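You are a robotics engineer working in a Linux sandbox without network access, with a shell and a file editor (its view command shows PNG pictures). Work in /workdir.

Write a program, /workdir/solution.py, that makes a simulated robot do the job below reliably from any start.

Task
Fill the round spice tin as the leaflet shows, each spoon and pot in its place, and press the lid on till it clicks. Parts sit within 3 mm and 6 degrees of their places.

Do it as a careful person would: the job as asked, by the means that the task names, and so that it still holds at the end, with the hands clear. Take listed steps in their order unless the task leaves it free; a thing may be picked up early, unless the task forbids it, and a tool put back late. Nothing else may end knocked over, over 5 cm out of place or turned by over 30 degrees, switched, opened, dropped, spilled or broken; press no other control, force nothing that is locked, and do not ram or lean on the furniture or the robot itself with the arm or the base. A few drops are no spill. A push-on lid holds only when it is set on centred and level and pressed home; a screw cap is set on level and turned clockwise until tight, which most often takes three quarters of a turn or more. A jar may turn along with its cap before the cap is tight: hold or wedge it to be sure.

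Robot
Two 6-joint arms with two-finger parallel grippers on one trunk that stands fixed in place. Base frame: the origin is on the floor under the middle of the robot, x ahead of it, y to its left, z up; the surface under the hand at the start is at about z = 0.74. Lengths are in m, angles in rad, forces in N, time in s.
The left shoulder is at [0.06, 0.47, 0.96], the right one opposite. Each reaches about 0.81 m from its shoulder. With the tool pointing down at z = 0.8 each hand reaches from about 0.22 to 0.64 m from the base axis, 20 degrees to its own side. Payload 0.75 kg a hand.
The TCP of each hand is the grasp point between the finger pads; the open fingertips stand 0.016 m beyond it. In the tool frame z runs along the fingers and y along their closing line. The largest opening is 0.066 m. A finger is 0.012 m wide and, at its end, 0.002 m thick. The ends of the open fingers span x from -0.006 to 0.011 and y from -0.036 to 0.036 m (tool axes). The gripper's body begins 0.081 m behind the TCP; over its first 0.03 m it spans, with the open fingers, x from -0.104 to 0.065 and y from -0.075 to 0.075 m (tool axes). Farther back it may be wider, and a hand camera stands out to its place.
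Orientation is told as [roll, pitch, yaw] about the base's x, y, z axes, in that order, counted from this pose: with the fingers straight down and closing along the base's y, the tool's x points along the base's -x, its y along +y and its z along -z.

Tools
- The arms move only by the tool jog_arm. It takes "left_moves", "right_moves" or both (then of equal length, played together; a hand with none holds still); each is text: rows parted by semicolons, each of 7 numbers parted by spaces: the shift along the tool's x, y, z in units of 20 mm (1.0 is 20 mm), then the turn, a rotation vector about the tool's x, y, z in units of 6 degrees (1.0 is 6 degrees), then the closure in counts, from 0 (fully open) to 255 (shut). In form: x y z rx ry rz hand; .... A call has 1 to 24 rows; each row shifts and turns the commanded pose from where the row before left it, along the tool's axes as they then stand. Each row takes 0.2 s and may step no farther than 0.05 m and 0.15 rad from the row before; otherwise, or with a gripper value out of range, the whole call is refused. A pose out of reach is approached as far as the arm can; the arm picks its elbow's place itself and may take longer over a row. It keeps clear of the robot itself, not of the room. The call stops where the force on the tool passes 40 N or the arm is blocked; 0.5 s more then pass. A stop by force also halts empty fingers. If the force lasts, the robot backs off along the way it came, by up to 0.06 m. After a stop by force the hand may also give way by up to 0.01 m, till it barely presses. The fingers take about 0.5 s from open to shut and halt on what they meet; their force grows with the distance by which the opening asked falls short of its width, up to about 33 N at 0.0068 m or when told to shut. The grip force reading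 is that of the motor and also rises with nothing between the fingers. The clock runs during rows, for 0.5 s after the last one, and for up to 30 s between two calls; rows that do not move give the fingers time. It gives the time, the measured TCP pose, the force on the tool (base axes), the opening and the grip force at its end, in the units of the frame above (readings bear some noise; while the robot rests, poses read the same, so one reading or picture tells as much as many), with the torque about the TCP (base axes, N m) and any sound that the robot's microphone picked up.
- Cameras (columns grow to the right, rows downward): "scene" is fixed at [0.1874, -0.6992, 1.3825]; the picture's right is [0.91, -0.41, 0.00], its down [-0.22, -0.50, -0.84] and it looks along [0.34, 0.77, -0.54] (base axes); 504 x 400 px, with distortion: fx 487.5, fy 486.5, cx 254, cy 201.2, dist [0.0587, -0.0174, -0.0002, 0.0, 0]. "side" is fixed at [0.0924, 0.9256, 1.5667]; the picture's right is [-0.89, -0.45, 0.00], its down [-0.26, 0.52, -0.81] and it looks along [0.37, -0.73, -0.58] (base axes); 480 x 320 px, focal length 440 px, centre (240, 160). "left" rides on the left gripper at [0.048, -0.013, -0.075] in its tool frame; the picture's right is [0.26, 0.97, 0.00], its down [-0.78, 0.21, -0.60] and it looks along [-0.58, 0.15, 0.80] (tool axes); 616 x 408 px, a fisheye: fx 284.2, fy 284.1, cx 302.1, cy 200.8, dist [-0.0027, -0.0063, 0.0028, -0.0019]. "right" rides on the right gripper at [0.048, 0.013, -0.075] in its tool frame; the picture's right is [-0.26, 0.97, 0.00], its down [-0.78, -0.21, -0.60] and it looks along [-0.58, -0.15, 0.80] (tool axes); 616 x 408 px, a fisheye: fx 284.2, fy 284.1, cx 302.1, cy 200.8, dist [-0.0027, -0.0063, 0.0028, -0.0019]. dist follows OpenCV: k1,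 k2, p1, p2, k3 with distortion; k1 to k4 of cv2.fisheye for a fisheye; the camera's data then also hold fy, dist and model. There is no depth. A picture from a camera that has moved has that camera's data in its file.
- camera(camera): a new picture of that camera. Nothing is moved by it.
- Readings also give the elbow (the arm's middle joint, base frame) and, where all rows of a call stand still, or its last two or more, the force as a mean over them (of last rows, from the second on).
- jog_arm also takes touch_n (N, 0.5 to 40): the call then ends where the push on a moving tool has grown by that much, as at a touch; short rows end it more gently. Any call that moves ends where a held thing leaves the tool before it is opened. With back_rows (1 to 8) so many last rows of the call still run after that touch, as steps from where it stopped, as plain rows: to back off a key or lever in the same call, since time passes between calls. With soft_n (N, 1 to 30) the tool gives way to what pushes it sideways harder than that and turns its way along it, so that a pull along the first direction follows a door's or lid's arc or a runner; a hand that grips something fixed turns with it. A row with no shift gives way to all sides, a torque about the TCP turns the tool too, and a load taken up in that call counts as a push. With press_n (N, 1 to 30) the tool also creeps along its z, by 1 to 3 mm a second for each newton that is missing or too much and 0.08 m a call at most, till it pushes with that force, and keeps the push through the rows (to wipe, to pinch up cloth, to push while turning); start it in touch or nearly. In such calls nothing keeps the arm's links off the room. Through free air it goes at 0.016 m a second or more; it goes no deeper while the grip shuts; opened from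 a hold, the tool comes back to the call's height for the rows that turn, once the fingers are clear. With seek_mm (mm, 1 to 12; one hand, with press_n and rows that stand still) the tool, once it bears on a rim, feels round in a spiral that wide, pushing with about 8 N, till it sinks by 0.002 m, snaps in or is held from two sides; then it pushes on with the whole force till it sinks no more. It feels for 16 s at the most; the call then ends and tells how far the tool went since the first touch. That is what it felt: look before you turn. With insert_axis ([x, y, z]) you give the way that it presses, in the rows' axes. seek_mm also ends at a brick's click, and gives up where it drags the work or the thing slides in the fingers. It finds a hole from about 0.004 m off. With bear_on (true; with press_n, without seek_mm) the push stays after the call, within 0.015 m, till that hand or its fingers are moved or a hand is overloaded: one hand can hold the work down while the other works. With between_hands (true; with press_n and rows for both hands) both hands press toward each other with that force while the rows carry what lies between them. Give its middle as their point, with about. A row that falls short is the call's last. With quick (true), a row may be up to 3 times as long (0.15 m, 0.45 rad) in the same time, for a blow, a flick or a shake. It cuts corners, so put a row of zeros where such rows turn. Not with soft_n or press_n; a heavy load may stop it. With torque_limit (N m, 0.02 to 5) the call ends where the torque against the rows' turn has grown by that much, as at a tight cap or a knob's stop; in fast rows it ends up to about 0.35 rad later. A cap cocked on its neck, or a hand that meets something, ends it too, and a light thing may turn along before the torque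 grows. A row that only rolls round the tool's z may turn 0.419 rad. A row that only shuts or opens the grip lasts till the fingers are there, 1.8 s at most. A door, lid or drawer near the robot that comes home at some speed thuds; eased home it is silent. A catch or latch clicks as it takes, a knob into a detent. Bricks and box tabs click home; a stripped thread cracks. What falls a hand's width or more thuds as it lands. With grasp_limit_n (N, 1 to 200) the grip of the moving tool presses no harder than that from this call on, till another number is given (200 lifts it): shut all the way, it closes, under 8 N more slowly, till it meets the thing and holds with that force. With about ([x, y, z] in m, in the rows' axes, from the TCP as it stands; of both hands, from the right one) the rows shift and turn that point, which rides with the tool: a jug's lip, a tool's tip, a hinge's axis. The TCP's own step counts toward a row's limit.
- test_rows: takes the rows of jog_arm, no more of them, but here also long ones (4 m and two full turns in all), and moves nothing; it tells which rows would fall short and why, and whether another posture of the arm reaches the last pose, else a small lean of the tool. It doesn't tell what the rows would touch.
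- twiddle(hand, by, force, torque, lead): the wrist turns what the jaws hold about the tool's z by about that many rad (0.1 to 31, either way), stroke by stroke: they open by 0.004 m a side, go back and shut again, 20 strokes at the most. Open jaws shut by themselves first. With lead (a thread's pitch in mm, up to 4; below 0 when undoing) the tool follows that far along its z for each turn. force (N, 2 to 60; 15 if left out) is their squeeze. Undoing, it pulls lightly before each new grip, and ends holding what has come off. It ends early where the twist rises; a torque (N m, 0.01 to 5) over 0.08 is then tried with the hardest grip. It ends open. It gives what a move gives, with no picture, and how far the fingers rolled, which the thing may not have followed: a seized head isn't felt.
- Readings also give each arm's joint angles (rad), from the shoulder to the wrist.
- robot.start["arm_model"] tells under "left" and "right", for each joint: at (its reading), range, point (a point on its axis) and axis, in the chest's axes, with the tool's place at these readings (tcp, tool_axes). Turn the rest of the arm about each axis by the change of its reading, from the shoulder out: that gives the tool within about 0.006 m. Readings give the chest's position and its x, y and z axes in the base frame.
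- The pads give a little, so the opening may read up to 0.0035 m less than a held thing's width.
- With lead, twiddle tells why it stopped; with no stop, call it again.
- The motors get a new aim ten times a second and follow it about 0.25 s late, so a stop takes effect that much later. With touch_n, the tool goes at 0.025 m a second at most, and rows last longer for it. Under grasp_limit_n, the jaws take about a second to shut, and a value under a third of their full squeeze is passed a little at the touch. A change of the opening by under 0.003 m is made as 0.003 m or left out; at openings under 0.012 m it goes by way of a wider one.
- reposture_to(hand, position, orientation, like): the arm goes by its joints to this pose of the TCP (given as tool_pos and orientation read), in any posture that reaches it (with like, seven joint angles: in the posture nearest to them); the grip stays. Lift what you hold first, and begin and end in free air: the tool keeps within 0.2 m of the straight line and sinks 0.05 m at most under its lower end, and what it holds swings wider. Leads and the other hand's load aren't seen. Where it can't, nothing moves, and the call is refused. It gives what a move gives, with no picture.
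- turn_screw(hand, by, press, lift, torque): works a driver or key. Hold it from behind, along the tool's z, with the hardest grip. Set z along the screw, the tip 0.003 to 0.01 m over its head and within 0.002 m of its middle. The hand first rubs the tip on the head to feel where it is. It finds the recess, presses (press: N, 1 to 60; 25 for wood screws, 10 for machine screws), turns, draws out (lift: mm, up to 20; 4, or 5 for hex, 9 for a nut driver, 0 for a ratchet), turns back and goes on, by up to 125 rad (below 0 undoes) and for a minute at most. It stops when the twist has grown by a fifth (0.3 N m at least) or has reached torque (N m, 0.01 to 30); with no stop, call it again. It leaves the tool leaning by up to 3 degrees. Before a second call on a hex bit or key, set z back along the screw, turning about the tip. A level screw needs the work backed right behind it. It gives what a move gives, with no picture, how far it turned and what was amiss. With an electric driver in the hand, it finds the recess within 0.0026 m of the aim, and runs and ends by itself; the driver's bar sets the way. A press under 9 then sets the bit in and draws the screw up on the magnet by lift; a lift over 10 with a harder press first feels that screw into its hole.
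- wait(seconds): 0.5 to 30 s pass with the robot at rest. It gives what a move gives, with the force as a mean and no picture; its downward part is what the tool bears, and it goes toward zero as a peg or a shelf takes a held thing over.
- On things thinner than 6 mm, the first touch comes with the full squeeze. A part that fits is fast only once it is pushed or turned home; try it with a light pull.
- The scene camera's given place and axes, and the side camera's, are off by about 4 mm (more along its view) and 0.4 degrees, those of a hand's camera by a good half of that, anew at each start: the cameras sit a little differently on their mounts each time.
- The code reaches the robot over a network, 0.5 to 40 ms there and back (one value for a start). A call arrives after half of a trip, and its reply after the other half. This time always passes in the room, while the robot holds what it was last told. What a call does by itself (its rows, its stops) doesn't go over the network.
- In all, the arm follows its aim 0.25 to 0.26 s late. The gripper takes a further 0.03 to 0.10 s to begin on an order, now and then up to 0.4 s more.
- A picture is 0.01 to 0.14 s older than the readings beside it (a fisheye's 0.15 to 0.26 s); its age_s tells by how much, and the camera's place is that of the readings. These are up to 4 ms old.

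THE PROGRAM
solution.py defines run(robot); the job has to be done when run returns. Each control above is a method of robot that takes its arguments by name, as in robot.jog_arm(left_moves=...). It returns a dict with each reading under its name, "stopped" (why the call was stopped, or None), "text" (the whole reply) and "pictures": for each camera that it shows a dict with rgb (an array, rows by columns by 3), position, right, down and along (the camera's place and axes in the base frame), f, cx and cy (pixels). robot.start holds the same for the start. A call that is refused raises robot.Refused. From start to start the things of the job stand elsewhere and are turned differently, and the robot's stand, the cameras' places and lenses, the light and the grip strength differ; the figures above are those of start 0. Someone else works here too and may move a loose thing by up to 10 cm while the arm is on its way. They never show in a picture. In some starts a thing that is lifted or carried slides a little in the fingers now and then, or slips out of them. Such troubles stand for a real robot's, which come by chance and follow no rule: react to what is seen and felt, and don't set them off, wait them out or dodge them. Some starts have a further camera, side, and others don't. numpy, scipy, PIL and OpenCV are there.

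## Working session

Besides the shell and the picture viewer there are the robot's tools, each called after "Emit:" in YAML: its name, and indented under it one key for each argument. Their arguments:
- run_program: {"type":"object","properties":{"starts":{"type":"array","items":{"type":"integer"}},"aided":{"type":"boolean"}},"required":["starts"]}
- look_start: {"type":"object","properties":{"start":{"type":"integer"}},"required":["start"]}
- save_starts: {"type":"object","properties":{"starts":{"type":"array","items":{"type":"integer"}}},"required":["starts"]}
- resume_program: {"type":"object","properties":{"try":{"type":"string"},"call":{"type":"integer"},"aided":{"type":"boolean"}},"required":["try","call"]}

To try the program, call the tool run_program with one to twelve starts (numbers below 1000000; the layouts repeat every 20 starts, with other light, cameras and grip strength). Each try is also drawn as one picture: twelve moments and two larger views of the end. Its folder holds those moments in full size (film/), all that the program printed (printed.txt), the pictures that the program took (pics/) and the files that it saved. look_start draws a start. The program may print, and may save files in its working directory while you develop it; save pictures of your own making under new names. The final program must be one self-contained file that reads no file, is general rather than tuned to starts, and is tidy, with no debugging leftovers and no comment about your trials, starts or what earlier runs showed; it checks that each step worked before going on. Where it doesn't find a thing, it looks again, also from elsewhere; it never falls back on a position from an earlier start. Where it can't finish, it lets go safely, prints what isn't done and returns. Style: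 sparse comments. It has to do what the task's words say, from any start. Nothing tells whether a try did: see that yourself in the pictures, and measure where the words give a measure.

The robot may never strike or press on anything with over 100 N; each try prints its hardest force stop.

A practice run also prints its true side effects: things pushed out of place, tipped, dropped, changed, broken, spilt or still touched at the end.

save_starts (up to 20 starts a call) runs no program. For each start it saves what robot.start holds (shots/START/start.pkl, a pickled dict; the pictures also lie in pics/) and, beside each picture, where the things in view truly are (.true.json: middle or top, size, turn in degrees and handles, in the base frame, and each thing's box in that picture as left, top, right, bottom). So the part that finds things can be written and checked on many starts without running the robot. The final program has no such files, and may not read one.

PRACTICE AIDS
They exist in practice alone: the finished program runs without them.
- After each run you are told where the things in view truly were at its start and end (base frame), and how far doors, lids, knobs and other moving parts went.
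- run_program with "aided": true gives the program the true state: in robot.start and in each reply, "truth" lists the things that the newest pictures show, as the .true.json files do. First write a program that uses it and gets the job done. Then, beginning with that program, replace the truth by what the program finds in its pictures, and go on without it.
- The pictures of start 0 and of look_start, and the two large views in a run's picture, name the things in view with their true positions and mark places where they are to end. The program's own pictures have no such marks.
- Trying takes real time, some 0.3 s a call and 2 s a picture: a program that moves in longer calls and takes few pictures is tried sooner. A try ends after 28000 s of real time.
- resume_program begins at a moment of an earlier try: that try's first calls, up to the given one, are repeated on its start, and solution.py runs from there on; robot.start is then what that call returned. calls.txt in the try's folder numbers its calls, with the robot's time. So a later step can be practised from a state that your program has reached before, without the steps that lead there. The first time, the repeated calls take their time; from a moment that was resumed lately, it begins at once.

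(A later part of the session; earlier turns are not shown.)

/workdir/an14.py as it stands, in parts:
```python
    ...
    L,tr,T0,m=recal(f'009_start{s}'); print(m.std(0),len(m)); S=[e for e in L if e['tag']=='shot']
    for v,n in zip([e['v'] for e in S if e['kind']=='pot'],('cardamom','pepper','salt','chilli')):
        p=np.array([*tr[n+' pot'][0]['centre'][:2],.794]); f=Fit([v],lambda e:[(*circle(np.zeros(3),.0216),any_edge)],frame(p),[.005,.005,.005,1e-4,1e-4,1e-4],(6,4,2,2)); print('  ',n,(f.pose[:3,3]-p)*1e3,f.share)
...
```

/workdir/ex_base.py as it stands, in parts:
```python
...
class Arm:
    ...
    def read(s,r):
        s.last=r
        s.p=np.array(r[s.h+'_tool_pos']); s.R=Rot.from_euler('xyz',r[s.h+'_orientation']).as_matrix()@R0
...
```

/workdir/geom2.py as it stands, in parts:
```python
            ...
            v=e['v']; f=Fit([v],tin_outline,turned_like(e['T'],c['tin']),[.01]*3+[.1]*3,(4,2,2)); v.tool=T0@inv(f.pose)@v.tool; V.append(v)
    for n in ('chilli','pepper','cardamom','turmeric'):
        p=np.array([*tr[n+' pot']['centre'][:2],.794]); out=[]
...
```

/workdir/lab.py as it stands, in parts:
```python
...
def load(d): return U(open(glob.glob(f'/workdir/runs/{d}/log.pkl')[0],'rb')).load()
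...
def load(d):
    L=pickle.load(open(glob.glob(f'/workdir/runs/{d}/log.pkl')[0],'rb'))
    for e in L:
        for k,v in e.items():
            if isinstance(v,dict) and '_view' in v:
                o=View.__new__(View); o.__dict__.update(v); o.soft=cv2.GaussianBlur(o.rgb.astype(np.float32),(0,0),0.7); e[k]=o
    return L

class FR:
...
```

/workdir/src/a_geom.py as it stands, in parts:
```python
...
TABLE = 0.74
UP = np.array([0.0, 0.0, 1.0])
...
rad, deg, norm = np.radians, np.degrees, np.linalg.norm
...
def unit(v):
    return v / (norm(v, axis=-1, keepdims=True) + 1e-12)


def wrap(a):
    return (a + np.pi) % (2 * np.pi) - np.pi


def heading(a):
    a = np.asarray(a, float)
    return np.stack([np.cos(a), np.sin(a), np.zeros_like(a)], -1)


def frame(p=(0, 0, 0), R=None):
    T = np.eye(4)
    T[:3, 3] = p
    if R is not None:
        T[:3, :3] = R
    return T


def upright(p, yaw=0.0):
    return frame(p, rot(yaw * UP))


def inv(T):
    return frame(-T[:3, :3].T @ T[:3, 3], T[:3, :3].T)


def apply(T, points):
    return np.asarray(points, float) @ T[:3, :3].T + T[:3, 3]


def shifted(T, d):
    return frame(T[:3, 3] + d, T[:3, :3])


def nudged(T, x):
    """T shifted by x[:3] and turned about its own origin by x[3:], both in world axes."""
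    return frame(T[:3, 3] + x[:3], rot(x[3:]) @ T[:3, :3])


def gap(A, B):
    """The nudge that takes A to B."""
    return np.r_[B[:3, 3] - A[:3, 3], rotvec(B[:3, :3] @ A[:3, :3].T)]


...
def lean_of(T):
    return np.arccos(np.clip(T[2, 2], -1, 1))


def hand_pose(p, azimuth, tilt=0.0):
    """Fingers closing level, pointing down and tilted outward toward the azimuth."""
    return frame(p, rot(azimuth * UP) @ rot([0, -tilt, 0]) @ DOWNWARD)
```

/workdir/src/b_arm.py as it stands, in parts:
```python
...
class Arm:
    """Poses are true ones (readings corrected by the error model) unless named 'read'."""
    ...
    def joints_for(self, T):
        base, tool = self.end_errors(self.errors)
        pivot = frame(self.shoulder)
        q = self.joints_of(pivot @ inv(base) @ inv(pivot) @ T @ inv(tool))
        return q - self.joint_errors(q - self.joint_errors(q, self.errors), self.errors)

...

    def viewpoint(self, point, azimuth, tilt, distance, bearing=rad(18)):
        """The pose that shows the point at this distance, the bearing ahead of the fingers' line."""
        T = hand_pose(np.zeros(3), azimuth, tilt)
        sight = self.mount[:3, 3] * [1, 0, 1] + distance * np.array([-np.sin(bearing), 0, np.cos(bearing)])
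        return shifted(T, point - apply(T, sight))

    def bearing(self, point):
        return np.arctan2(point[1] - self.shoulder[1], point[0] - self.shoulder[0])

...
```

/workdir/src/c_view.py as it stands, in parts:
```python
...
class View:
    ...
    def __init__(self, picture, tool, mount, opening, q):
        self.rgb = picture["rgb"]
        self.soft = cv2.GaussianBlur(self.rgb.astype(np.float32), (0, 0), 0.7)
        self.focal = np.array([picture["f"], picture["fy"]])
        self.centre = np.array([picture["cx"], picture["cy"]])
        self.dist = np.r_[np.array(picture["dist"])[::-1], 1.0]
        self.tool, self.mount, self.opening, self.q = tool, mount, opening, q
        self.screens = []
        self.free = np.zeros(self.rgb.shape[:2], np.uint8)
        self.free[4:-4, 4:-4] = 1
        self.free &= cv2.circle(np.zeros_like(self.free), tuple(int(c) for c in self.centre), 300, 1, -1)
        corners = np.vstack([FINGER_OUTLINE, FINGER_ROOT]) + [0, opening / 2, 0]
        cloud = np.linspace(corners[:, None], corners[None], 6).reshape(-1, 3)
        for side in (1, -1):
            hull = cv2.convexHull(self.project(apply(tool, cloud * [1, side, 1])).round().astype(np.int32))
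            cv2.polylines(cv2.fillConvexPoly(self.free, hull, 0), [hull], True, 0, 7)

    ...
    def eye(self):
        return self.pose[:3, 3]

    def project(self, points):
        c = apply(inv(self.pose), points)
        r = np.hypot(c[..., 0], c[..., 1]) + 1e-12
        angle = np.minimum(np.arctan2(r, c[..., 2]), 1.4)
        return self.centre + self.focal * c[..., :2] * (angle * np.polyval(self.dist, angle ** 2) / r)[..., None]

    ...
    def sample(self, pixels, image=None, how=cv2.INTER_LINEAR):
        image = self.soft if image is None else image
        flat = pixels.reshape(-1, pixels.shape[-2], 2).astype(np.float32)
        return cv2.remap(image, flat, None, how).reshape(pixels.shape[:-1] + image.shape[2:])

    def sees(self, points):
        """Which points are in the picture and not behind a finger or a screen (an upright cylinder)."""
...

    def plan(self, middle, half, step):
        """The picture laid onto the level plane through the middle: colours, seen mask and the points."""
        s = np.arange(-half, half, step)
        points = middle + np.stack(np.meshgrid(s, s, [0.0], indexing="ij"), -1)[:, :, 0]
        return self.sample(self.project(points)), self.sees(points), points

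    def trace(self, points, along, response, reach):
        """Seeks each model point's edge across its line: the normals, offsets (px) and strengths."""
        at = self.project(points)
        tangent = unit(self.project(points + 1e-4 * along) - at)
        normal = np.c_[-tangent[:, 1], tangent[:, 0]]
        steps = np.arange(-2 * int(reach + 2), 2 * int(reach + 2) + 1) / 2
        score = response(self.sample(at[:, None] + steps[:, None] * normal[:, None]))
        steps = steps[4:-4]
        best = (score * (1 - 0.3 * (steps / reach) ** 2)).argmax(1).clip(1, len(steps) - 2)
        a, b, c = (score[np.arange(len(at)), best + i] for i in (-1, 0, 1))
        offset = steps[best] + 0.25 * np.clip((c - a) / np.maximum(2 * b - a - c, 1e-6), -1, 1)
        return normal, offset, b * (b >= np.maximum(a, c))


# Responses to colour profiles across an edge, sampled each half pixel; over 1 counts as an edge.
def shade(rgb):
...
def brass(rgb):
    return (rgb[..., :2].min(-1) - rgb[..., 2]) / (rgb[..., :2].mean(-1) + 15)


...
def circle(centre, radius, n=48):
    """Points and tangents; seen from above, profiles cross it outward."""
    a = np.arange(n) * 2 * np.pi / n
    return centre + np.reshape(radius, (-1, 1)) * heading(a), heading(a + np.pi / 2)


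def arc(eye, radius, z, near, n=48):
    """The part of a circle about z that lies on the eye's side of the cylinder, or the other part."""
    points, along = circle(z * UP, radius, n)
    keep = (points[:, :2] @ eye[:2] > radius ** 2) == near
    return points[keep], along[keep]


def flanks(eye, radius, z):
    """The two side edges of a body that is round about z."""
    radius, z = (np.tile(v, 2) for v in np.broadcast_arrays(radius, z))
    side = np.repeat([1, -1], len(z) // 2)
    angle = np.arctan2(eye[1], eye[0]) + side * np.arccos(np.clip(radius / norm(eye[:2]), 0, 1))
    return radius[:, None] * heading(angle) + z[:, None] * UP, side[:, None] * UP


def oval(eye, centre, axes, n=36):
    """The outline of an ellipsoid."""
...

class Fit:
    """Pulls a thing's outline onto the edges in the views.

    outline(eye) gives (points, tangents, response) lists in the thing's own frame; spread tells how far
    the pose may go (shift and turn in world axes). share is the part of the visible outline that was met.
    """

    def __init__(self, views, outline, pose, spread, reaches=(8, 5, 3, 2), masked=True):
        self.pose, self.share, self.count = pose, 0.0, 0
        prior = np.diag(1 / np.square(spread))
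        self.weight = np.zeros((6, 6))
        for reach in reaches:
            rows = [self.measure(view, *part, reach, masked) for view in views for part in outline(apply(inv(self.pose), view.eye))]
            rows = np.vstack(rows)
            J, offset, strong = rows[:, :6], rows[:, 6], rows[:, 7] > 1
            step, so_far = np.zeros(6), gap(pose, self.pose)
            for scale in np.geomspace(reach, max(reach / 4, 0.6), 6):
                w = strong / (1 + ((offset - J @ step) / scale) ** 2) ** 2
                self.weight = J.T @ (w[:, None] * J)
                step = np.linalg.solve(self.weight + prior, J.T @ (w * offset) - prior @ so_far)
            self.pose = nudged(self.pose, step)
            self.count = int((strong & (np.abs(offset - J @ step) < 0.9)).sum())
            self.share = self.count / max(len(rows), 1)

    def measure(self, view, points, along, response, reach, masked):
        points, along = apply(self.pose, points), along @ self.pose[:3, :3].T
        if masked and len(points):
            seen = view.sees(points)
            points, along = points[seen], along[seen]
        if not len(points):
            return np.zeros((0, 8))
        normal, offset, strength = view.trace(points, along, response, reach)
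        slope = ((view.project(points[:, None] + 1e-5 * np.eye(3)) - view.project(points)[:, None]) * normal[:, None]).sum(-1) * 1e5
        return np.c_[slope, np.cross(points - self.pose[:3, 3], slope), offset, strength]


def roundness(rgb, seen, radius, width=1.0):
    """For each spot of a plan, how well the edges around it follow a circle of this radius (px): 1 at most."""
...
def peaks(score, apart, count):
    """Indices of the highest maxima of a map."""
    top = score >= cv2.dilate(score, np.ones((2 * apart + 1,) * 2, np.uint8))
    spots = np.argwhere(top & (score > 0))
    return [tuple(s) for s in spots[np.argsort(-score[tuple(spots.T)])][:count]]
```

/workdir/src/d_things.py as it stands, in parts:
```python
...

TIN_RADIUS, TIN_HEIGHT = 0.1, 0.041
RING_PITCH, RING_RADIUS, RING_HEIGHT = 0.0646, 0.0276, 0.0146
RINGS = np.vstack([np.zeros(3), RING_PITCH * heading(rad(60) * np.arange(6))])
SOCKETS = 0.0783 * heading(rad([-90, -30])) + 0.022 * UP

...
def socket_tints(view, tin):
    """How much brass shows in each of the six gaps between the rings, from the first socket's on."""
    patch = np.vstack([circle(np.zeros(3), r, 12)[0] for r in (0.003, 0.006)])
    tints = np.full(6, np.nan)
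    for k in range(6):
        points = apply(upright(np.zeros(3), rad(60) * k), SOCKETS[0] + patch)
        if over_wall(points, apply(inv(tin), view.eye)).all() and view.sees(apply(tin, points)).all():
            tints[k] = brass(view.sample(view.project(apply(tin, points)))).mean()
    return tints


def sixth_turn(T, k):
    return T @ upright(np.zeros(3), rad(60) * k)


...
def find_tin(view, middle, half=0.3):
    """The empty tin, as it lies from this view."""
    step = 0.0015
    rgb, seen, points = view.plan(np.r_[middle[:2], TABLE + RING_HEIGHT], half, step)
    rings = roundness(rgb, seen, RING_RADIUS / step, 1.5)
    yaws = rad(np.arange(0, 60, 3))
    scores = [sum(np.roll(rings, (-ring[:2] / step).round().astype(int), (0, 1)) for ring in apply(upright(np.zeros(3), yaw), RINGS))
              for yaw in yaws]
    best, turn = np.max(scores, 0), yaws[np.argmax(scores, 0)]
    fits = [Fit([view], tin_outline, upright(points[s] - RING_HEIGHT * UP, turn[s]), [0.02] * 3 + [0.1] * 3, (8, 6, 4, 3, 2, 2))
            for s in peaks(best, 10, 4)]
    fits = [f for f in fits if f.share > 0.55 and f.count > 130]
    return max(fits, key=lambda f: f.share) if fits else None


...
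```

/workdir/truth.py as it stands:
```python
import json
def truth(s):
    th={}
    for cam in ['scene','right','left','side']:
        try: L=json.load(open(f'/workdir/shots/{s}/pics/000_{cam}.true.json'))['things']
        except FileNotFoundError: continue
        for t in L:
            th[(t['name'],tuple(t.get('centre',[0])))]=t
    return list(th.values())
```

```bash
cd /workdir && python3 - <<'E'
s=open('src/c_view.py').read()
old=s[s.index("    def plan(self"):s.index("    def trace(")]
s=s.replace(old,'''    def plan(self, T, half, step):
        """The picture laid onto the xy plane of frame T: colours and the mask of what is seen."""
        points = grid(T, half, step)
        return self.sample(self.project(points)), self.sees(points)

''')
s=s.replace('''# Responses to colour''','''def grid(T, half, step):
    s = step * np.arange(-round(half / step), round(half / step) + 1)
    return apply(T, np.stack(np.meshgrid(s, s, [0.0], indexing="ij"), -1)[:, :, 0])


# Responses to colour''')
old=s[s.index("class Fit:"):s.index("    def measure(")]
s=s.replace(old,'''class Fit:
    """Pulls a thing's outline onto the edges in the views.

    outline(eye) gives (points, tangents, response) lists in the thing's own frame. spread tells how far the pose
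    may shift along the axes and turn about them at the pivot. share is the part of the visible outline that was met.
    """

    def __init__(self, views, outline, pose, spread, reaches=(8, 5, 3, 2), pivot=(0, 0, 0), axes=np.eye(3), masked=True):
        self.pose, self.pivot, self.masked = pose, frame(pivot), masked
        both = np.kron(np.eye(2), axes)
        prior = both @ np.diag(1 / np.square(spread)) @ both.T
        for reach in reaches:
            rows = np.vstack([self.measure(view, *part, reach)
                              for view in views for part in outline(apply(inv(self.pose), view.eye))])
            J, offset, strong = rows[:, :6], rows[:, 6], rows[:, 7] > 1
            step, so_far = np.zeros(6), gap(pose @ self.pivot, self.pose @ self.pivot)
            for scale in np.geomspace(reach, max(reach / 4, 0.6), 6):
                w = strong / (1 + ((offset - J @ step) / scale) ** 2) ** 2
                self.weight = J.T @ (w[:, None] * J)
                step = np.linalg.solve(self.weight + prior, J.T @ (w * offset) - prior @ so_far)
            self.pose = nudged(self.pose @ self.pivot, step) @ inv(self.pivot)
            self.count = int((strong & (np.abs(offset - J @ step) < 0.9)).sum())
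            self.share = self.count / max(len(rows), 1)

''')
s=s.replace("response, reach, masked):","response, reach):").replace("if masked and len","if self.masked and len").replace("points - self.pose[:3, 3], slope","points - (self.pose @ self.pivot)[:3, 3], slope")
s=s.replace("        self.screens = []\n","        self.screens, self.white = [], None\n")
open('src/c_view.py','w').write(s)
s=open('src/d_things.py').read()
s=s.replace('''    rgb, seen, points = view.plan(np.r_[middle[:2], TABLE + RING_HEIGHT], half, step)
    rings = roundness(rgb, seen, RING_RADIUS / step, 1.5)
''','''    level = frame(np.r_[middle[:2], TABLE + RING_HEIGHT])
    rings, points = roundness(*view.plan(level, half, step), RING_RADIUS / step, 1.5), grid(level, half, step)
''')
s=s.replace('''def sixth_turn''','''def floor_colour(view, tin):
    points = apply(tin, np.vstack([circle(ring + FLOOR * UP, 0.015, 12)[0] for ring in RINGS]))
    return np.median(view.sample(view.project(points))[view.sees(points)], 0)


def sixth_turn''')
s=s.replace("TIN_RADIUS, TIN_HEIGHT = 0.1, 0.041","TIN_RADIUS, TIN_HEIGHT, FLOOR = 0.1, 0.041, 0.003")
s=s.replace("SOCKETS = 0.0783 * heading(rad([-90, -30])) + 0.022 * UP","SOCKETS, SOCKET_HEIGHT = 0.0783 * heading(rad([-90, -30])), 0.022")
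s=s.replace("SOCKETS[0] + patch","SOCKETS[0] + SOCKET_HEIGHT * UP + patch")
open('src/d_things.py','w').write(s)
s=open('src/b_arm.py').read()
s=s.replace('''    def viewpoint(''','''    def raised(self, T, z):
        """T lifted to this height at least, and drawn in as far as the reach asks for."""
        T, inward = shifted(T, max(z - T[2, 3], 0) * UP), -heading(self.bearing(T[:3, 3]))
        return next((U for U in (shifted(T, d * inward) for d in np.arange(0, 0.08, 0.004)) if self.slack(U) > 0), T)

    def viewpoint(''')
open('src/b_arm.py','w').write(s)
E
cat > src/e_things.py <<'E'


# ---------------------------------------------------------------- pots, spoons and lid

# How far a fit may shift and turn: a standing thing, and a held one (along the fingers' lean, their closing line and up).
STANDING = np.array([0.006, 0.006, 0.002, 0.02, 0.02, 0.5])
HELD = np.array([0.004, 0.001, 0.004, 0.03, 0.12, 0.5])
STEP = 0.0012


class Thing:
    """Its frame lies under its middle, z up; place is that frame's goal in the tin.

    solids are cylinders (radius, top), the last of them opaque. entry is the height over its goal at which it
    begins to go in. likeness maps, over a plane, how much each spot looks like the thing's place.
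    """

    round = True

    def __init__(self, name, place):
        self.name, self.place = name, place
        self.pose, self.seated = None, False

    @property
    def grip_point(self):
        return self.grip_height * UP

    def starts(self, view, pose):
        return [pose]

    def fit(self, view, poses, spread, axes=np.eye(3)):
        """The best fit from the first of these guesses that leads to a good one, or None."""
        fits = []
        for pose in poses:
            fits += [Fit([view], self.outline(view, T), T, spread, self.reaches, self.grip_point, axes) for T in self.starts(view, pose)]
            best = max(fits, key=lambda f: f.share * (f.count > self.least_count))
            if best.share > self.good_share and best.count > self.least_count:
                break
        note('fit', name=self.name, v=view, T=best.pose, share=best.share, count=best.count, n=len(fits), guess=poses[0])
        return best if best.share > self.least_share and best.count > self.least_count else None

    def sits(self, tin):
        miss = gap(tin @ self.place @ frame(self.grip_point / 2), self.pose @ frame(self.grip_point / 2))
        note('sits', name=self.name, miss=miss)
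        return (norm(miss[:2]) < 0.003 and abs(miss[2]) < 0.004 and lean_of(self.pose) < rad(6)
                and (self.round or abs(miss[5]) < rad(4)))


class Pot(Thing):
    solids = [(0.0253, 0.054)]
    width, grip_height, entry = 0.0506, 0.043, RING_HEIGHT - FLOOR
    reaches, least_share, good_share, least_count, least_likeness = (5, 3, 2, 2), 0.5, 0.75, 30, 0.9

    def __init__(self, name, ring, tint):
        super().__init__(name + " pot", frame(RINGS[ring] + FLOOR * UP))
        self.tint = np.array(tint)

    @staticmethod
    def tint_at(view, pose):
        """Logarithms of red over green, blue over green and green of the spice."""
        points = apply(pose, np.vstack([circle(0.054 * UP, r, 16)[0] for r in (0.004, 0.008, 0.012, 0.016)]))
        colour = np.median(view.sample(view.project(points))[view.sees(points)], 0)
        r, g, b = np.log((colour + 10) / (view.white + 10))
        return np.array([r - g, b - g, g])

    def unlike(self, tint):
        return norm((tint - self.tint) / [0.08 + 0.1 * abs(self.tint[0]), 0.07 + 0.3 * abs(self.tint[1]), 0.25])

    def outline(self, view, pose):
        return lambda eye: [(*circle(0.0538 * UP, 0.022), any_edge), (*circle(0.0538 * UP, 0.0253), any_edge)]

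    def likeness(self, view, T, half):
        rgb, seen = view.plan(T @ frame(0.0538 * UP), half + 24 * STEP, STEP)
        score = roundness(rgb, seen, 0.022 / STEP, 0.8) + roundness(rgb, seen, 0.0253 / STEP, 0.8)
        return score[24:-24, 24:-24], cv2.blur(seen.astype(np.float32), (43, 43))[24:-24, 24:-24] > 0.75

    def starts(self, view, pose):
        score = self.likeness(view, pose, 10 * STEP)[0]
        return [frame(grid(pose, 10 * STEP, STEP).reshape(-1, 3)[score.argmax()], pose[:3, :3])]


class Spoon(Thing):
    """Its bowl is wide along x and bulges toward -y."""

    round = False
    solids = [(0.0105, 0.062)]
    width, grip_height, entry = 0.02, 0.052, SOCKET_HEIGHT - FLOOR
    reaches, least_share, good_share, least_count, least_likeness = (14, 8, 4, 2, 2), 0.45, 0.7, 16, 0.15

    def __init__(self, socket):
        super().__init__("spoon", frame(SOCKETS[socket] + FLOOR * UP))

    def starts(self, view, pose):
        return [pose @ upright(np.zeros(3), rad(45) * k) for k in range(8)]

    def outline(self, view, pose):
        return self.edges

    @staticmethod
    def edges(eye):
        z = np.linspace(0.02, 0.04, 10)
        stem, along = flanks(eye, np.interp(z, [0.02, 0.03, 0.04], [0.0033, 0.0029, 0.002]), z)
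        centre, axes = np.array([0, -0.0026, 0.052]), np.array([0.0094, 0.0036, 0.0094])
        e, d = (eye - centre) / axes, unit((stem - eye) / axes)
        clear = norm(e - (d @ e)[:, None] * d, axis=1) > 1.15
        return [(*oval(eye, centre, axes), leaves_brass), (stem[clear], along[clear], leaves_brass)]

    def likeness(self, view, T, half):
        rgb, seen = view.plan(T @ frame(self.grip_point), half, STEP)
        disc = cv2.getStructuringElement(cv2.MORPH_ELLIPSE, (21, 21))
        spots = cv2.morphologyEx(brass(rgb).clip(0).astype(np.float32), cv2.MORPH_TOPHAT, disc)
        return cv2.GaussianBlur(spots, (0, 0), 2.5), cv2.erode(seen.astype(np.uint8), disc) > 0


class Lid(Thing):
    solids = [(0.1035, 0.039), (0.014, 0.064)]
    width, grip_height, entry = 0.0276, 0.056, 0.012
    reaches, least_share, good_share, least_count, least_likeness = (12, 7, 4, 2, 2), 0.4, 0.58, 50, 0.5

    def __init__(self):
        super().__init__("lid", frame(0.034 * UP))

    def outline(self, view, pose):
        return self.edges

    @staticmethod
    def edges(eye):
        return [(*circle(0.039 * UP, 0.1027, 120), any_edge), (*circle(0.0045 * UP, 0.1035, 120), dark_line),
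                (*flanks(eye, 0.0138, np.linspace(0.052, 0.061, 5)), any_edge),
                (*arc(eye, 0.0109, 0.039, True, 24), any_edge), (*arc(eye, 0.0134, 0.064, False, 24), any_edge)]

    def likeness(self, view, T, half):
        plans = [view.plan(T @ frame(z * UP), half, STEP) for z in (0.0045, 0.039)]
        score = sum(roundness(rgb, seen, 0.103 / STEP, 1.5) for rgb, seen in plans)
        return score, cv2.blur(plans[0][1].astype(np.float32), (171, 171)) > 0.55


def leaflet():
    """The parts in the leaflet's order."""
    return [Spoon(1), Spoon(0), Pot("salt", 0, (0.02, 0, 0.47)),
            Pot("cardamom", 3, (-0.21, -0.5, 0.03)), Pot("turmeric", 2, (0.27, -0.85, 0.15)), Pot("chilli", 1, (0.84, -0.12, -0.55)),
            Pot("coriander", 6, (0.14, -0.29, 0.17)), Pot("pepper", 5, (0.03, -0.04, -0.62)), Pot("cumin", 4, (0.26, -0.26, -0.44)), Lid()]


def spots_of(thing, views, count):
    """Where the views agree on a thing like this, standing on the table: (likeness, pose), best first."""
    area, half = frame([0.54, 0, TABLE + 0.008 * isinstance(thing, Spoon)]), 330 * STEP
    points, total, weight = grid(area, half, STEP), 0, 0
    for view in views:
        score, seen = thing.likeness(view, area, half)
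        steep = seen & (norm(points[..., :2] - view.eye[:2], axis=-1) < 1.3 * (view.eye[2] - TABLE - 0.05))
        total = total + steep * cv2.dilate(score, np.ones((5, 5), np.uint8))
        weight = weight + steep
    score = cv2.GaussianBlur((total / (weight + 0.5)).astype(np.float32), (0, 0), 1.5)
    return [(score[s], frame(points[s])) for s in peaks(score - thing.least_likeness, 15, count)]
E
cat > src/f_plan.py <<'E'


# ---------------------------------------------------------------- choosing a grip

PAD = np.array([0.004, 0, 0.005])
GAPE = 0.01


def box(xs, ys, zs):
    return np.stack(np.meshgrid(xs, ys, zs), -1).reshape(-1, 3)


def hand_points(opening):
    """The outside of fingers, rail, camera and body in the tool's frame."""
    fingers = [box(np.linspace(-0.0004 - 0.36 * d, 0.0097 + 0.16 * d, 3), side * (opening / 2 + np.array([0, 0.002 + 0.5 * d])), [0.0153 - d])
               for d in (0, 0.005, 0.01, 0.015, 0.02, 0.028, 0.036, 0.046, 0.058, 0.07) for side in (1, -1)]
    across = np.linspace(-1, 1, 5)
    return np.vstack(fingers + [box([-0.022, 0.022], np.linspace(-0.075, 0.075, 9), [-0.07, -0.105]),
                                box([0.04, 0.065], 0.03 * across, [-0.072, -0.086, -0.1]),
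                                box([-0.104, -0.08, -0.055], 0.045 * across, [-0.093, -0.125]),
                                box([-0.045, 0.045], 0.04 * across, [-0.12, -0.15, -0.18, -0.21])])


class Scene:
    """What the hand has to keep clear of. Beyond the ground that the job's things stand on, anything may stand."""

    def __init__(self, tin, things, ground):
        self.solids = [(inv(tin), TIN_RADIUS - 0.002, TIN_RADIUS, TIN_HEIGHT + 0.003), (inv(tin), -1, TIN_RADIUS, SOCKET_HEIGHT)]
        self.solids += [(inv(thing.pose), -1, *solid) for thing in things if thing.pose is not None for solid in thing.solids]
        hull = cv2.convexHull(np.array(ground, np.float32)[:, :2].copy())[:, 0]
        self.normals = unit((np.roll(hull, -1, 0) - hull) @ [[0, -1], [1, 0]])
        self.bounds = (self.normals * hull).sum(1)

    def clearance(self, points):
        least = points[:, 2].min() - TABLE
        for back, inner, outer, top in self.solids:
            p = apply(back, points)
            r = np.hypot(p[:, 0], p[:, 1])
            least = min(least, np.max([r - outer, inner - r, p[:, 2] - top, -p[:, 2]], 0).min())
        return least

    def trespass(self, points):
        outside = (points[:, :2] @ self.normals.T - self.bounds).max(1)
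        return np.minimum(outside, TABLE + 0.16 - points[:, 2]).clip(0).max()

    def merit(self, arm, T, hand):
        slack = min(arm.slack(T), arm.slack(shifted(T, 0.035 * UP)))
        if slack < 0.012:
            return -np.inf
        points = apply(T, hand)
        clearance = self.clearance(points)
        if clearance < 0.001:
            return -np.inf
        aside = abs(wrap(azimuth_of(T) - arm.bearing(T[:3, 3])))
        return (-np.exp(-clearance / 0.004) * 3 - np.exp(-slack / 0.035) * 1.5 - self.trespass(points) / 0.03
                - 0.05 * aside - 3 * max(aside - rad(110), 0))


def azimuth_of(T):
    return np.arctan2(-T[0, 1], T[1, 1])


def carry_path(arm, start, end, height):
    """From over the start to over the end with the hand's tilt kept."""
    start, end = arm.raised(start, height), arm.raised(end, height)
    return [arm.raised(nudged(start, gap(start, end) * s), height) for s in np.linspace(0, 1, 7)]


def best_grip(arms, scene, thing, goal, keyed):
    """The arm and its poses at the thing and at the goal. keyed: the thing's turn about its axis matters."""
    hand, options = hand_points(thing.width + GAPE), []
    azimuths = rad([0, 180] if keyed else np.arange(0, 360, 10))
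    for arm in arms:
        for tilt in rad(np.arange(0, 64, 4)):
            grips = [hand_pose(thing.grip_point, azimuth, tilt) @ frame(-PAD) for azimuth in azimuths]
            here = [scene.merit(arm, thing.pose @ grip, hand) for grip in grips]
            if max(here) > -np.inf:
                there = [scene.merit(arm, goal @ grip, hand) for grip in grips]
                options += [(a + b - 0.6 * tilt ** 2, arm, thing.pose @ grips[i], goal @ grips[j])
                            for i, a in enumerate(here) for j, b in enumerate(there) if a + b > -np.inf and (i == j or not keyed)]
    for merit, arm, start, end in sorted(options, key=lambda option: -option[0])[:300]:
        path = carry_path(arm, start, end, start[2, 3] + 0.08)
        joints = np.array([arm.joints_for(T) for T in path])
        if min(arm.slack(T) for T in path) > 0 and np.abs(np.diff(joints, axis=0)).max() < 0.8:
            note('plan', name=thing.name, h=arm.name, merit=merit, start=start, end=end)
            return arm, start, end
    return None
E
cat > an26.py <<'E'
from lab import *
from truth import truth
import time
note=lambda *a,**k:LAST.update(k)
import lab; LAST={}; lab.note=note
rows={}
for s in range(20):
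    st=pickle.load(open(f'shots/{s}/start.pkl','rb')); arms=[Arm(FR(st),h) for h in('left','right')]
    tr={}
    for t in truth(s): tr.setdefault(t['name'],[]).append(t)
    P=lambda t:upright([*t['centre'][:2],t['foot_top_z'][0]],rad(t['yaw']))
    tin=P(tr['spice tin'][0]); th=leaflet(); sp=list(tr.get('spice spoon',[]))
    try:
        for t in th: t.pose=P(sp.pop() if t.name=='spoon' else tr['spice tin lid' if t.name=='lid' else t.name][0])
    except Exception as e: print(s,'missing',e); continue
    ground=np.vstack([circle(tin[:3,3],.1,16)[0]]+[circle(t.pose[:3,3],t.solids[0][0],16)[0] for t in th])
    out=[]; t0=time.time()
    for k,t in enumerate(th):
        sc=Scene(tin,[o for o in th if o is not t],ground)
        steps=[(tin@t.place,False)]
        if t.name=='spoon': steps=[(tin@t.place,False),(tin@th[1].place,False),(tin@t.place,True)][k:]
        for j,(goal,keyed) in enumerate(steps):
            r=best_grip(arms,sc,t,goal,keyed)
            if r is None: out.append(t.name[:3]+':NONE')
            else:
                a,A,B=r; hand=hand_points(t.width+GAPE); pts=apply(A,hand)
                pump=np.maximum(norm(pts[:,:2]-[.409,.215],axis=1)-.012,pts[:,2]-.886).min()
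                rows.setdefault((k,j,t.name),[]).append([a.name=='left',deg(np.arccos(-A[2,2])),deg(azimuth_of(A)),deg(azimuth_of(B)),sc.clearance(pts)*1e3,sc.clearance(apply(B,hand))*1e3,a.slack(A)*100,a.slack(B)*100,pump*1e3,LAST['merit']])
            if not(t.name=='spoon' and k==0 and j==0): t.pose=goal
    print(s,out,round(time.time()-t0,1))
np.set_printoptions(precision=0)
for k,r in rows.items(): r=np.array(r); print(k,len(r),'left',r[:,0].sum(),'\n  min',r.min(0)[1:],'\n  med',np.median(r,0)[1:],'\n  max',r.max(0)[1:])
E
python3 an26.py
```

```text
0 ['cor:NONE'] 5.4
1 ['cor:NONE'] 5.5
2 ['cor:NONE'] 5.5
3 ['cor:NONE'] 5.2
4 ['chi:NONE', 'cor:NONE'] 5.6
5 ['cor:NONE'] 5.4
6 ['chi:NONE', 'cor:NONE'] 5.5
7 ['chi:NONE', 'cor:NONE'] 5.8
8 ['cor:NONE'] 5.7
9 ['spo:NONE', 'spo:NONE', 'cor:NONE'] 5.4
10 ['cor:NONE'] 5.7
11 ['chi:NONE', 'cor:NONE'] 6.0
12 ['cor:NONE'] 6.0
13 ['cor:NONE'] 5.9
14 ['cor:NONE'] 6.1
15 ['cor:NONE'] 5.9
16 ['spo:NONE', 'spo:NONE', 'cor:NONE'] 5.5
17 ['chi:NONE', 'cor:NONE'] 5.6
18 ['chi:NONE', 'cor:NONE'] 5.7
19 ['cor:NONE'] 6.0
(0, 0, 'spoon') 18 left 18.0 
  min [ 44. -29. -98.   5.   4.   5.   2.  79.  -4.] 
  med [ 50. -17. -86.  12.   4.   7.   8.  91.  -3.] 
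  max [ 56.   4. -71.  19.   5.  11.  12. 102.  -2.]
(0, 1, 'spoon') 18 left 18.0 
  min [  44.  -29. -130.    7.    2.    2.    2.   80.   -4.] 
  med [  48.  -21. -124.   12.    3.    7.   10.   93.   -3.] 
  max [  52.   -6. -109.   19.    4.   13.   18.  109.   -3.]
(0, 2, 'spoon') 20 left 0.0 
  min [  0.  80.  80.   3.   5.  37.  34. 201.  -5.] 
  med [  0.  90.  90.   3.   5.  40.  37. 213.  -5.] 
  max [  0. 102. 102.   3.   5.  41.  39. 237.  -4.]
(1, 0, 'spoon') 20 left 20.0 
  min [  24.  -27. -138.   19.    3.    5.    3.   73.   -5.] 
  med [  42.   -2. -122.   25.    3.   12.    9.   88.   -4.] 
  max [ 44.  21.  -7.  33.  10.  16.  16. 104.  -3.]
(1, 1, 'spoon') 20 left 1.0 
  min [  0. -99. -99.   3.   3.  22.  22. 180.  -5.] 
  med [  0.  90.  90.   3.   3.  40.  40. 213.  -5.] 
  max [ 28. 102. 102.   3.   3.  41.  41. 242.  -5.]
(2, 0, 'salt pot') 20 left 11.0 
  min [ 28.  36. -88.   5.  12.  10.  10.  26.  -2.] 
  med [ 32.  66. -70.  12.  12.  29.  18.  39.  -1.] 
  max [ 36.  86. 155.  19.  12.  40.  32.  52.  -1.]
(3, 0, 'cardamom pot') 20 left 0.0 
  min [  8. 142.  18.  11.  12.   7.  14.  89.  -1.] 
  med [ 24. 158.  26.  17.  12.  12.  19. 105.  -1.] 
  max [ 32. 176.  42.  31.  13.  18.  32. 116.  -0.]
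(4, 0, 'turmeric pot') 20 left 0.0 
  min [ 24.  82. -60.  22.   5.   9.  30.  30.  -2.] 
  med [ 24.  98. -51.  31.   8.  12.  32.  48.  -2.] 
  max [ 32. 118. -38.  31.   8.  16.  38.  76.  -2.]
(5, 0, 'chilli pot') 14 left 0.0 
  min [  20.   27. -125.   11.    2.    7.    1.   94.   -6.] 
  med [  28.   40. -118.   16.    3.    9.   11.  114.   -4.] 
  max [  36.   52. -108.   28.    4.   13.   20.  139.   -4.]
(7, 0, 'pepper pot') 20 left 20.0 
  min [ 16. -89. -80.  25.   1.  18.  16.  32.  -4.] 
  med [ 18. -53. -70.  31.   1.  28.  21.  62.  -4.] 
  max [ 32. -45. -58.  32.   2.  33.  29.  81.  -3.]
(8, 0, 'cumin pot') 20 left 20.0 
  min [  36.  -40. -100.   31.    6.    8.   18.   52.   -2.] 
  med [ 36.  40. -90.  31.   6.  14.  25.  69.  -2.] 
  max [ 40.  45. -78.  31.   7.  19.  30.  87.  -1.]
(9, 0, 'lid') 20 left 0.0 
  min [ 24.  20. -45.  44.  21.  10.  16. 300.  -0.] 
  med [ 32.  30.  50.  44.  21.  13.  36. 318.  -0.] 
  max [ 36.  37. 138.  44.  21.  17.  41. 337.  -0.]
```

```bash
cd /workdir && python3 - <<'E'
s=open('src/e_things.py').read()
s=s.replace("solids = [(0.0253, 0.054)]","solids = [(0, 0, 0.0253, 0.054)]").replace("solids = [(0.0105, 0.062)]","solids = [(-0.0058, -0.0026, 0.004, 0.059), (0.0058, -0.0026, 0.004, 0.059), (0, -0.0018, 0.005, 0.062)]")
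s=s.replace("[(0.1035, 0.039), (0.014, 0.064)]","[(0, 0, 0.1035, 0.039), (0, 0, 0.014, 0.064)]").replace("cylinders (radius, top)","cylinders (x, y, radius, top)")
s=s.replace("0.0506, 0.043,","0.0506, 0.046,")
open('src/e_things.py','w').write(s)
s=open('src/f_plan.py').read()
s=s.replace("[(inv(thing.pose), -1, *solid) for thing in things if thing.pose is not None for solid in thing.solids]","[(inv(thing.pose @ frame([x, y, 0])), -1, radius, top)\n                        for thing in things if thing.pose is not None for x, y, radius, top in thing.solids]")
s=s.replace("GAPE = 0.01\n","GAPE, RELEASE = 0.01, 0.006\n")
s=s.replace("hand, options = hand_points(thing.width + GAPE), []","wide, narrow, options = hand_points(thing.width + GAPE), hand_points(thing.width + RELEASE), []")
s=s.replace("thing.pose @ grip, hand)","thing.pose @ grip, wide)").replace("goal @ grip, hand)","goal @ grip, narrow)").replace("if clearance < 0.001:","if clearance < -0.002:")
open('src/f_plan.py','w').write(s)
E
sed -i 's/t.solids\[0\]\[0\]/t.solids[0][2]+.005/; s/sc.clearance(apply(B,hand))/sc.clearance(apply(B,hand_points(t.width+RELEASE)))/' an26.py; python3 an26.py | grep -v "\[\] "
```

```text
9 ['spo:NONE', 'spo:NONE'] 5.7
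(0, 0, 'spoon') 19 left 19.0 
  min [ 44. -29. -98.   2.   4.   2.   1.  79.  -6.] 
  med [ 48. -20. -88.  12.   5.   7.   7.  93.  -3.] 
  max [ 60.   4. -69.  19.   6.  11.  12. 103.  -2.]
(0, 1, 'spoon') 19 left 19.0 
  min [  44.  -29. -130.    2.    3.    2.    4.   79.   -8.] 
  med [  48.  -22. -122.   12.    4.    7.   11.   93.   -3.] 
  max [ 60.  -6. -35.  19.   5.  13.  23. 109.  -2.]
(0, 2, 'spoon') 20 left 0.0 
  min [  0.  80.  80.   3.   6.  37.  34. 201.  -5.] 
  med [  0.  90.  90.   3.   6.  40.  37. 213.  -4.] 
  max [  0. 102. 102.   3.   6.  41.  39. 237.  -4.]
(1, 0, 'spoon') 20 left 20.0 
  min [  28.  -29. -138.   19.    3.    6.    5.   73.   -4.] 
  med [  40.   -3. -122.   26.    4.   12.   11.   91.   -4.] 
  max [  44.   19. -108.   39.    4.   16.   16.  108.   -3.]
(1, 1, 'spoon') 20 left 0.0 
  min [  0.  80.  80.   3.   5.  33.  33. 201.  -5.] 
  med [  0.  90.  90.   3.   5.  40.  40. 213.  -5.] 
  max [  4. 102. 102.   3.   5.  41.  41. 242.  -5.]
(2, 0, 'salt pot') 20 left 14.0 
  min [ 28.  18. -78.   7.  14.  11.  12.  26.  -1.] 
  med [ 36.  63. -65.  13.  15.  33.  20.  41.  -1.] 
  max [ 40.  90. 155.  17.  15.  40.  33.  62.  -0.]
(3, 0, 'cardamom pot') 20 left 0.0 
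  min [  8. 142.  20.  11.  13.   7.  14.  89.  -1.] 
  med [ 24. 158.  29.  17.  15.  13.  21. 105.  -0.] 
  max [ 32. 176.  42.  31.  16.  19.  33. 116.  -0.]
(4, 0, 'turmeric pot') 20 left 0.0 
  min [ 20.  92. -60.  18.   6.   7.  30.  33.  -2.] 
  med [ 24. 102. -52.  31.   8.  12.  32.  52.  -2.] 
  max [ 36. 118. -38.  34.   9.  15.  39.  73.  -2.]
(5, 0, 'chilli pot') 20 left 0.0 
  min [  24.   19. -108.   10.    0.    6.   19.   91.   -4.] 
  med [ 28.  41. -42.  17.   2.  11.  42. 112.  -3.] 
  max [ 36.  56. -31.  27.   7.  17.  46. 139.  -3.]
(6, 0, 'coriander pot') 20 left 20.0 
  min [  24.   12. -109.   11.   -0.   12.    4.   12.   -5.] 
  med [ 32.  56. -60.  18.   1.  25.  11.  37.  -5.] 
  max [ 40.  68. -37.  31.   2.  32.  15.  52.  -4.]
(7, 0, 'pepper pot') 20 left 13.0 
  min [  4. -70. -90.  22.   2.   8.   8.  53.  -3.] 
  med [ 12. -52. -75.  29.   3.  32.  16.  69.  -2.] 
  max [ 20.  61. 118.  35.   4.  35.  40.  88.  -2.]
(8, 0, 'cumin pot') 20 left 20.0 
  min [  36.  -40. -100.   34.    7.    6.   19.   52.   -1.] 
  med [ 36.  40. -90.  34.   7.  14.  25.  69.  -1.] 
  max [ 40.  49. -78.  34.   8.  27.  30.  80.  -1.]
(9, 0, 'lid') 20 left 0.0 
  min [ 24.  26. -45.  44.  21.  10.  16. 300.  -0.] 
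  med [ 32.  30.  50.  44.  21.  13.  36. 318.  -0.] 
  max [ 36.  37. 138.  44.  21.  17.  41. 346.  -0.]
```

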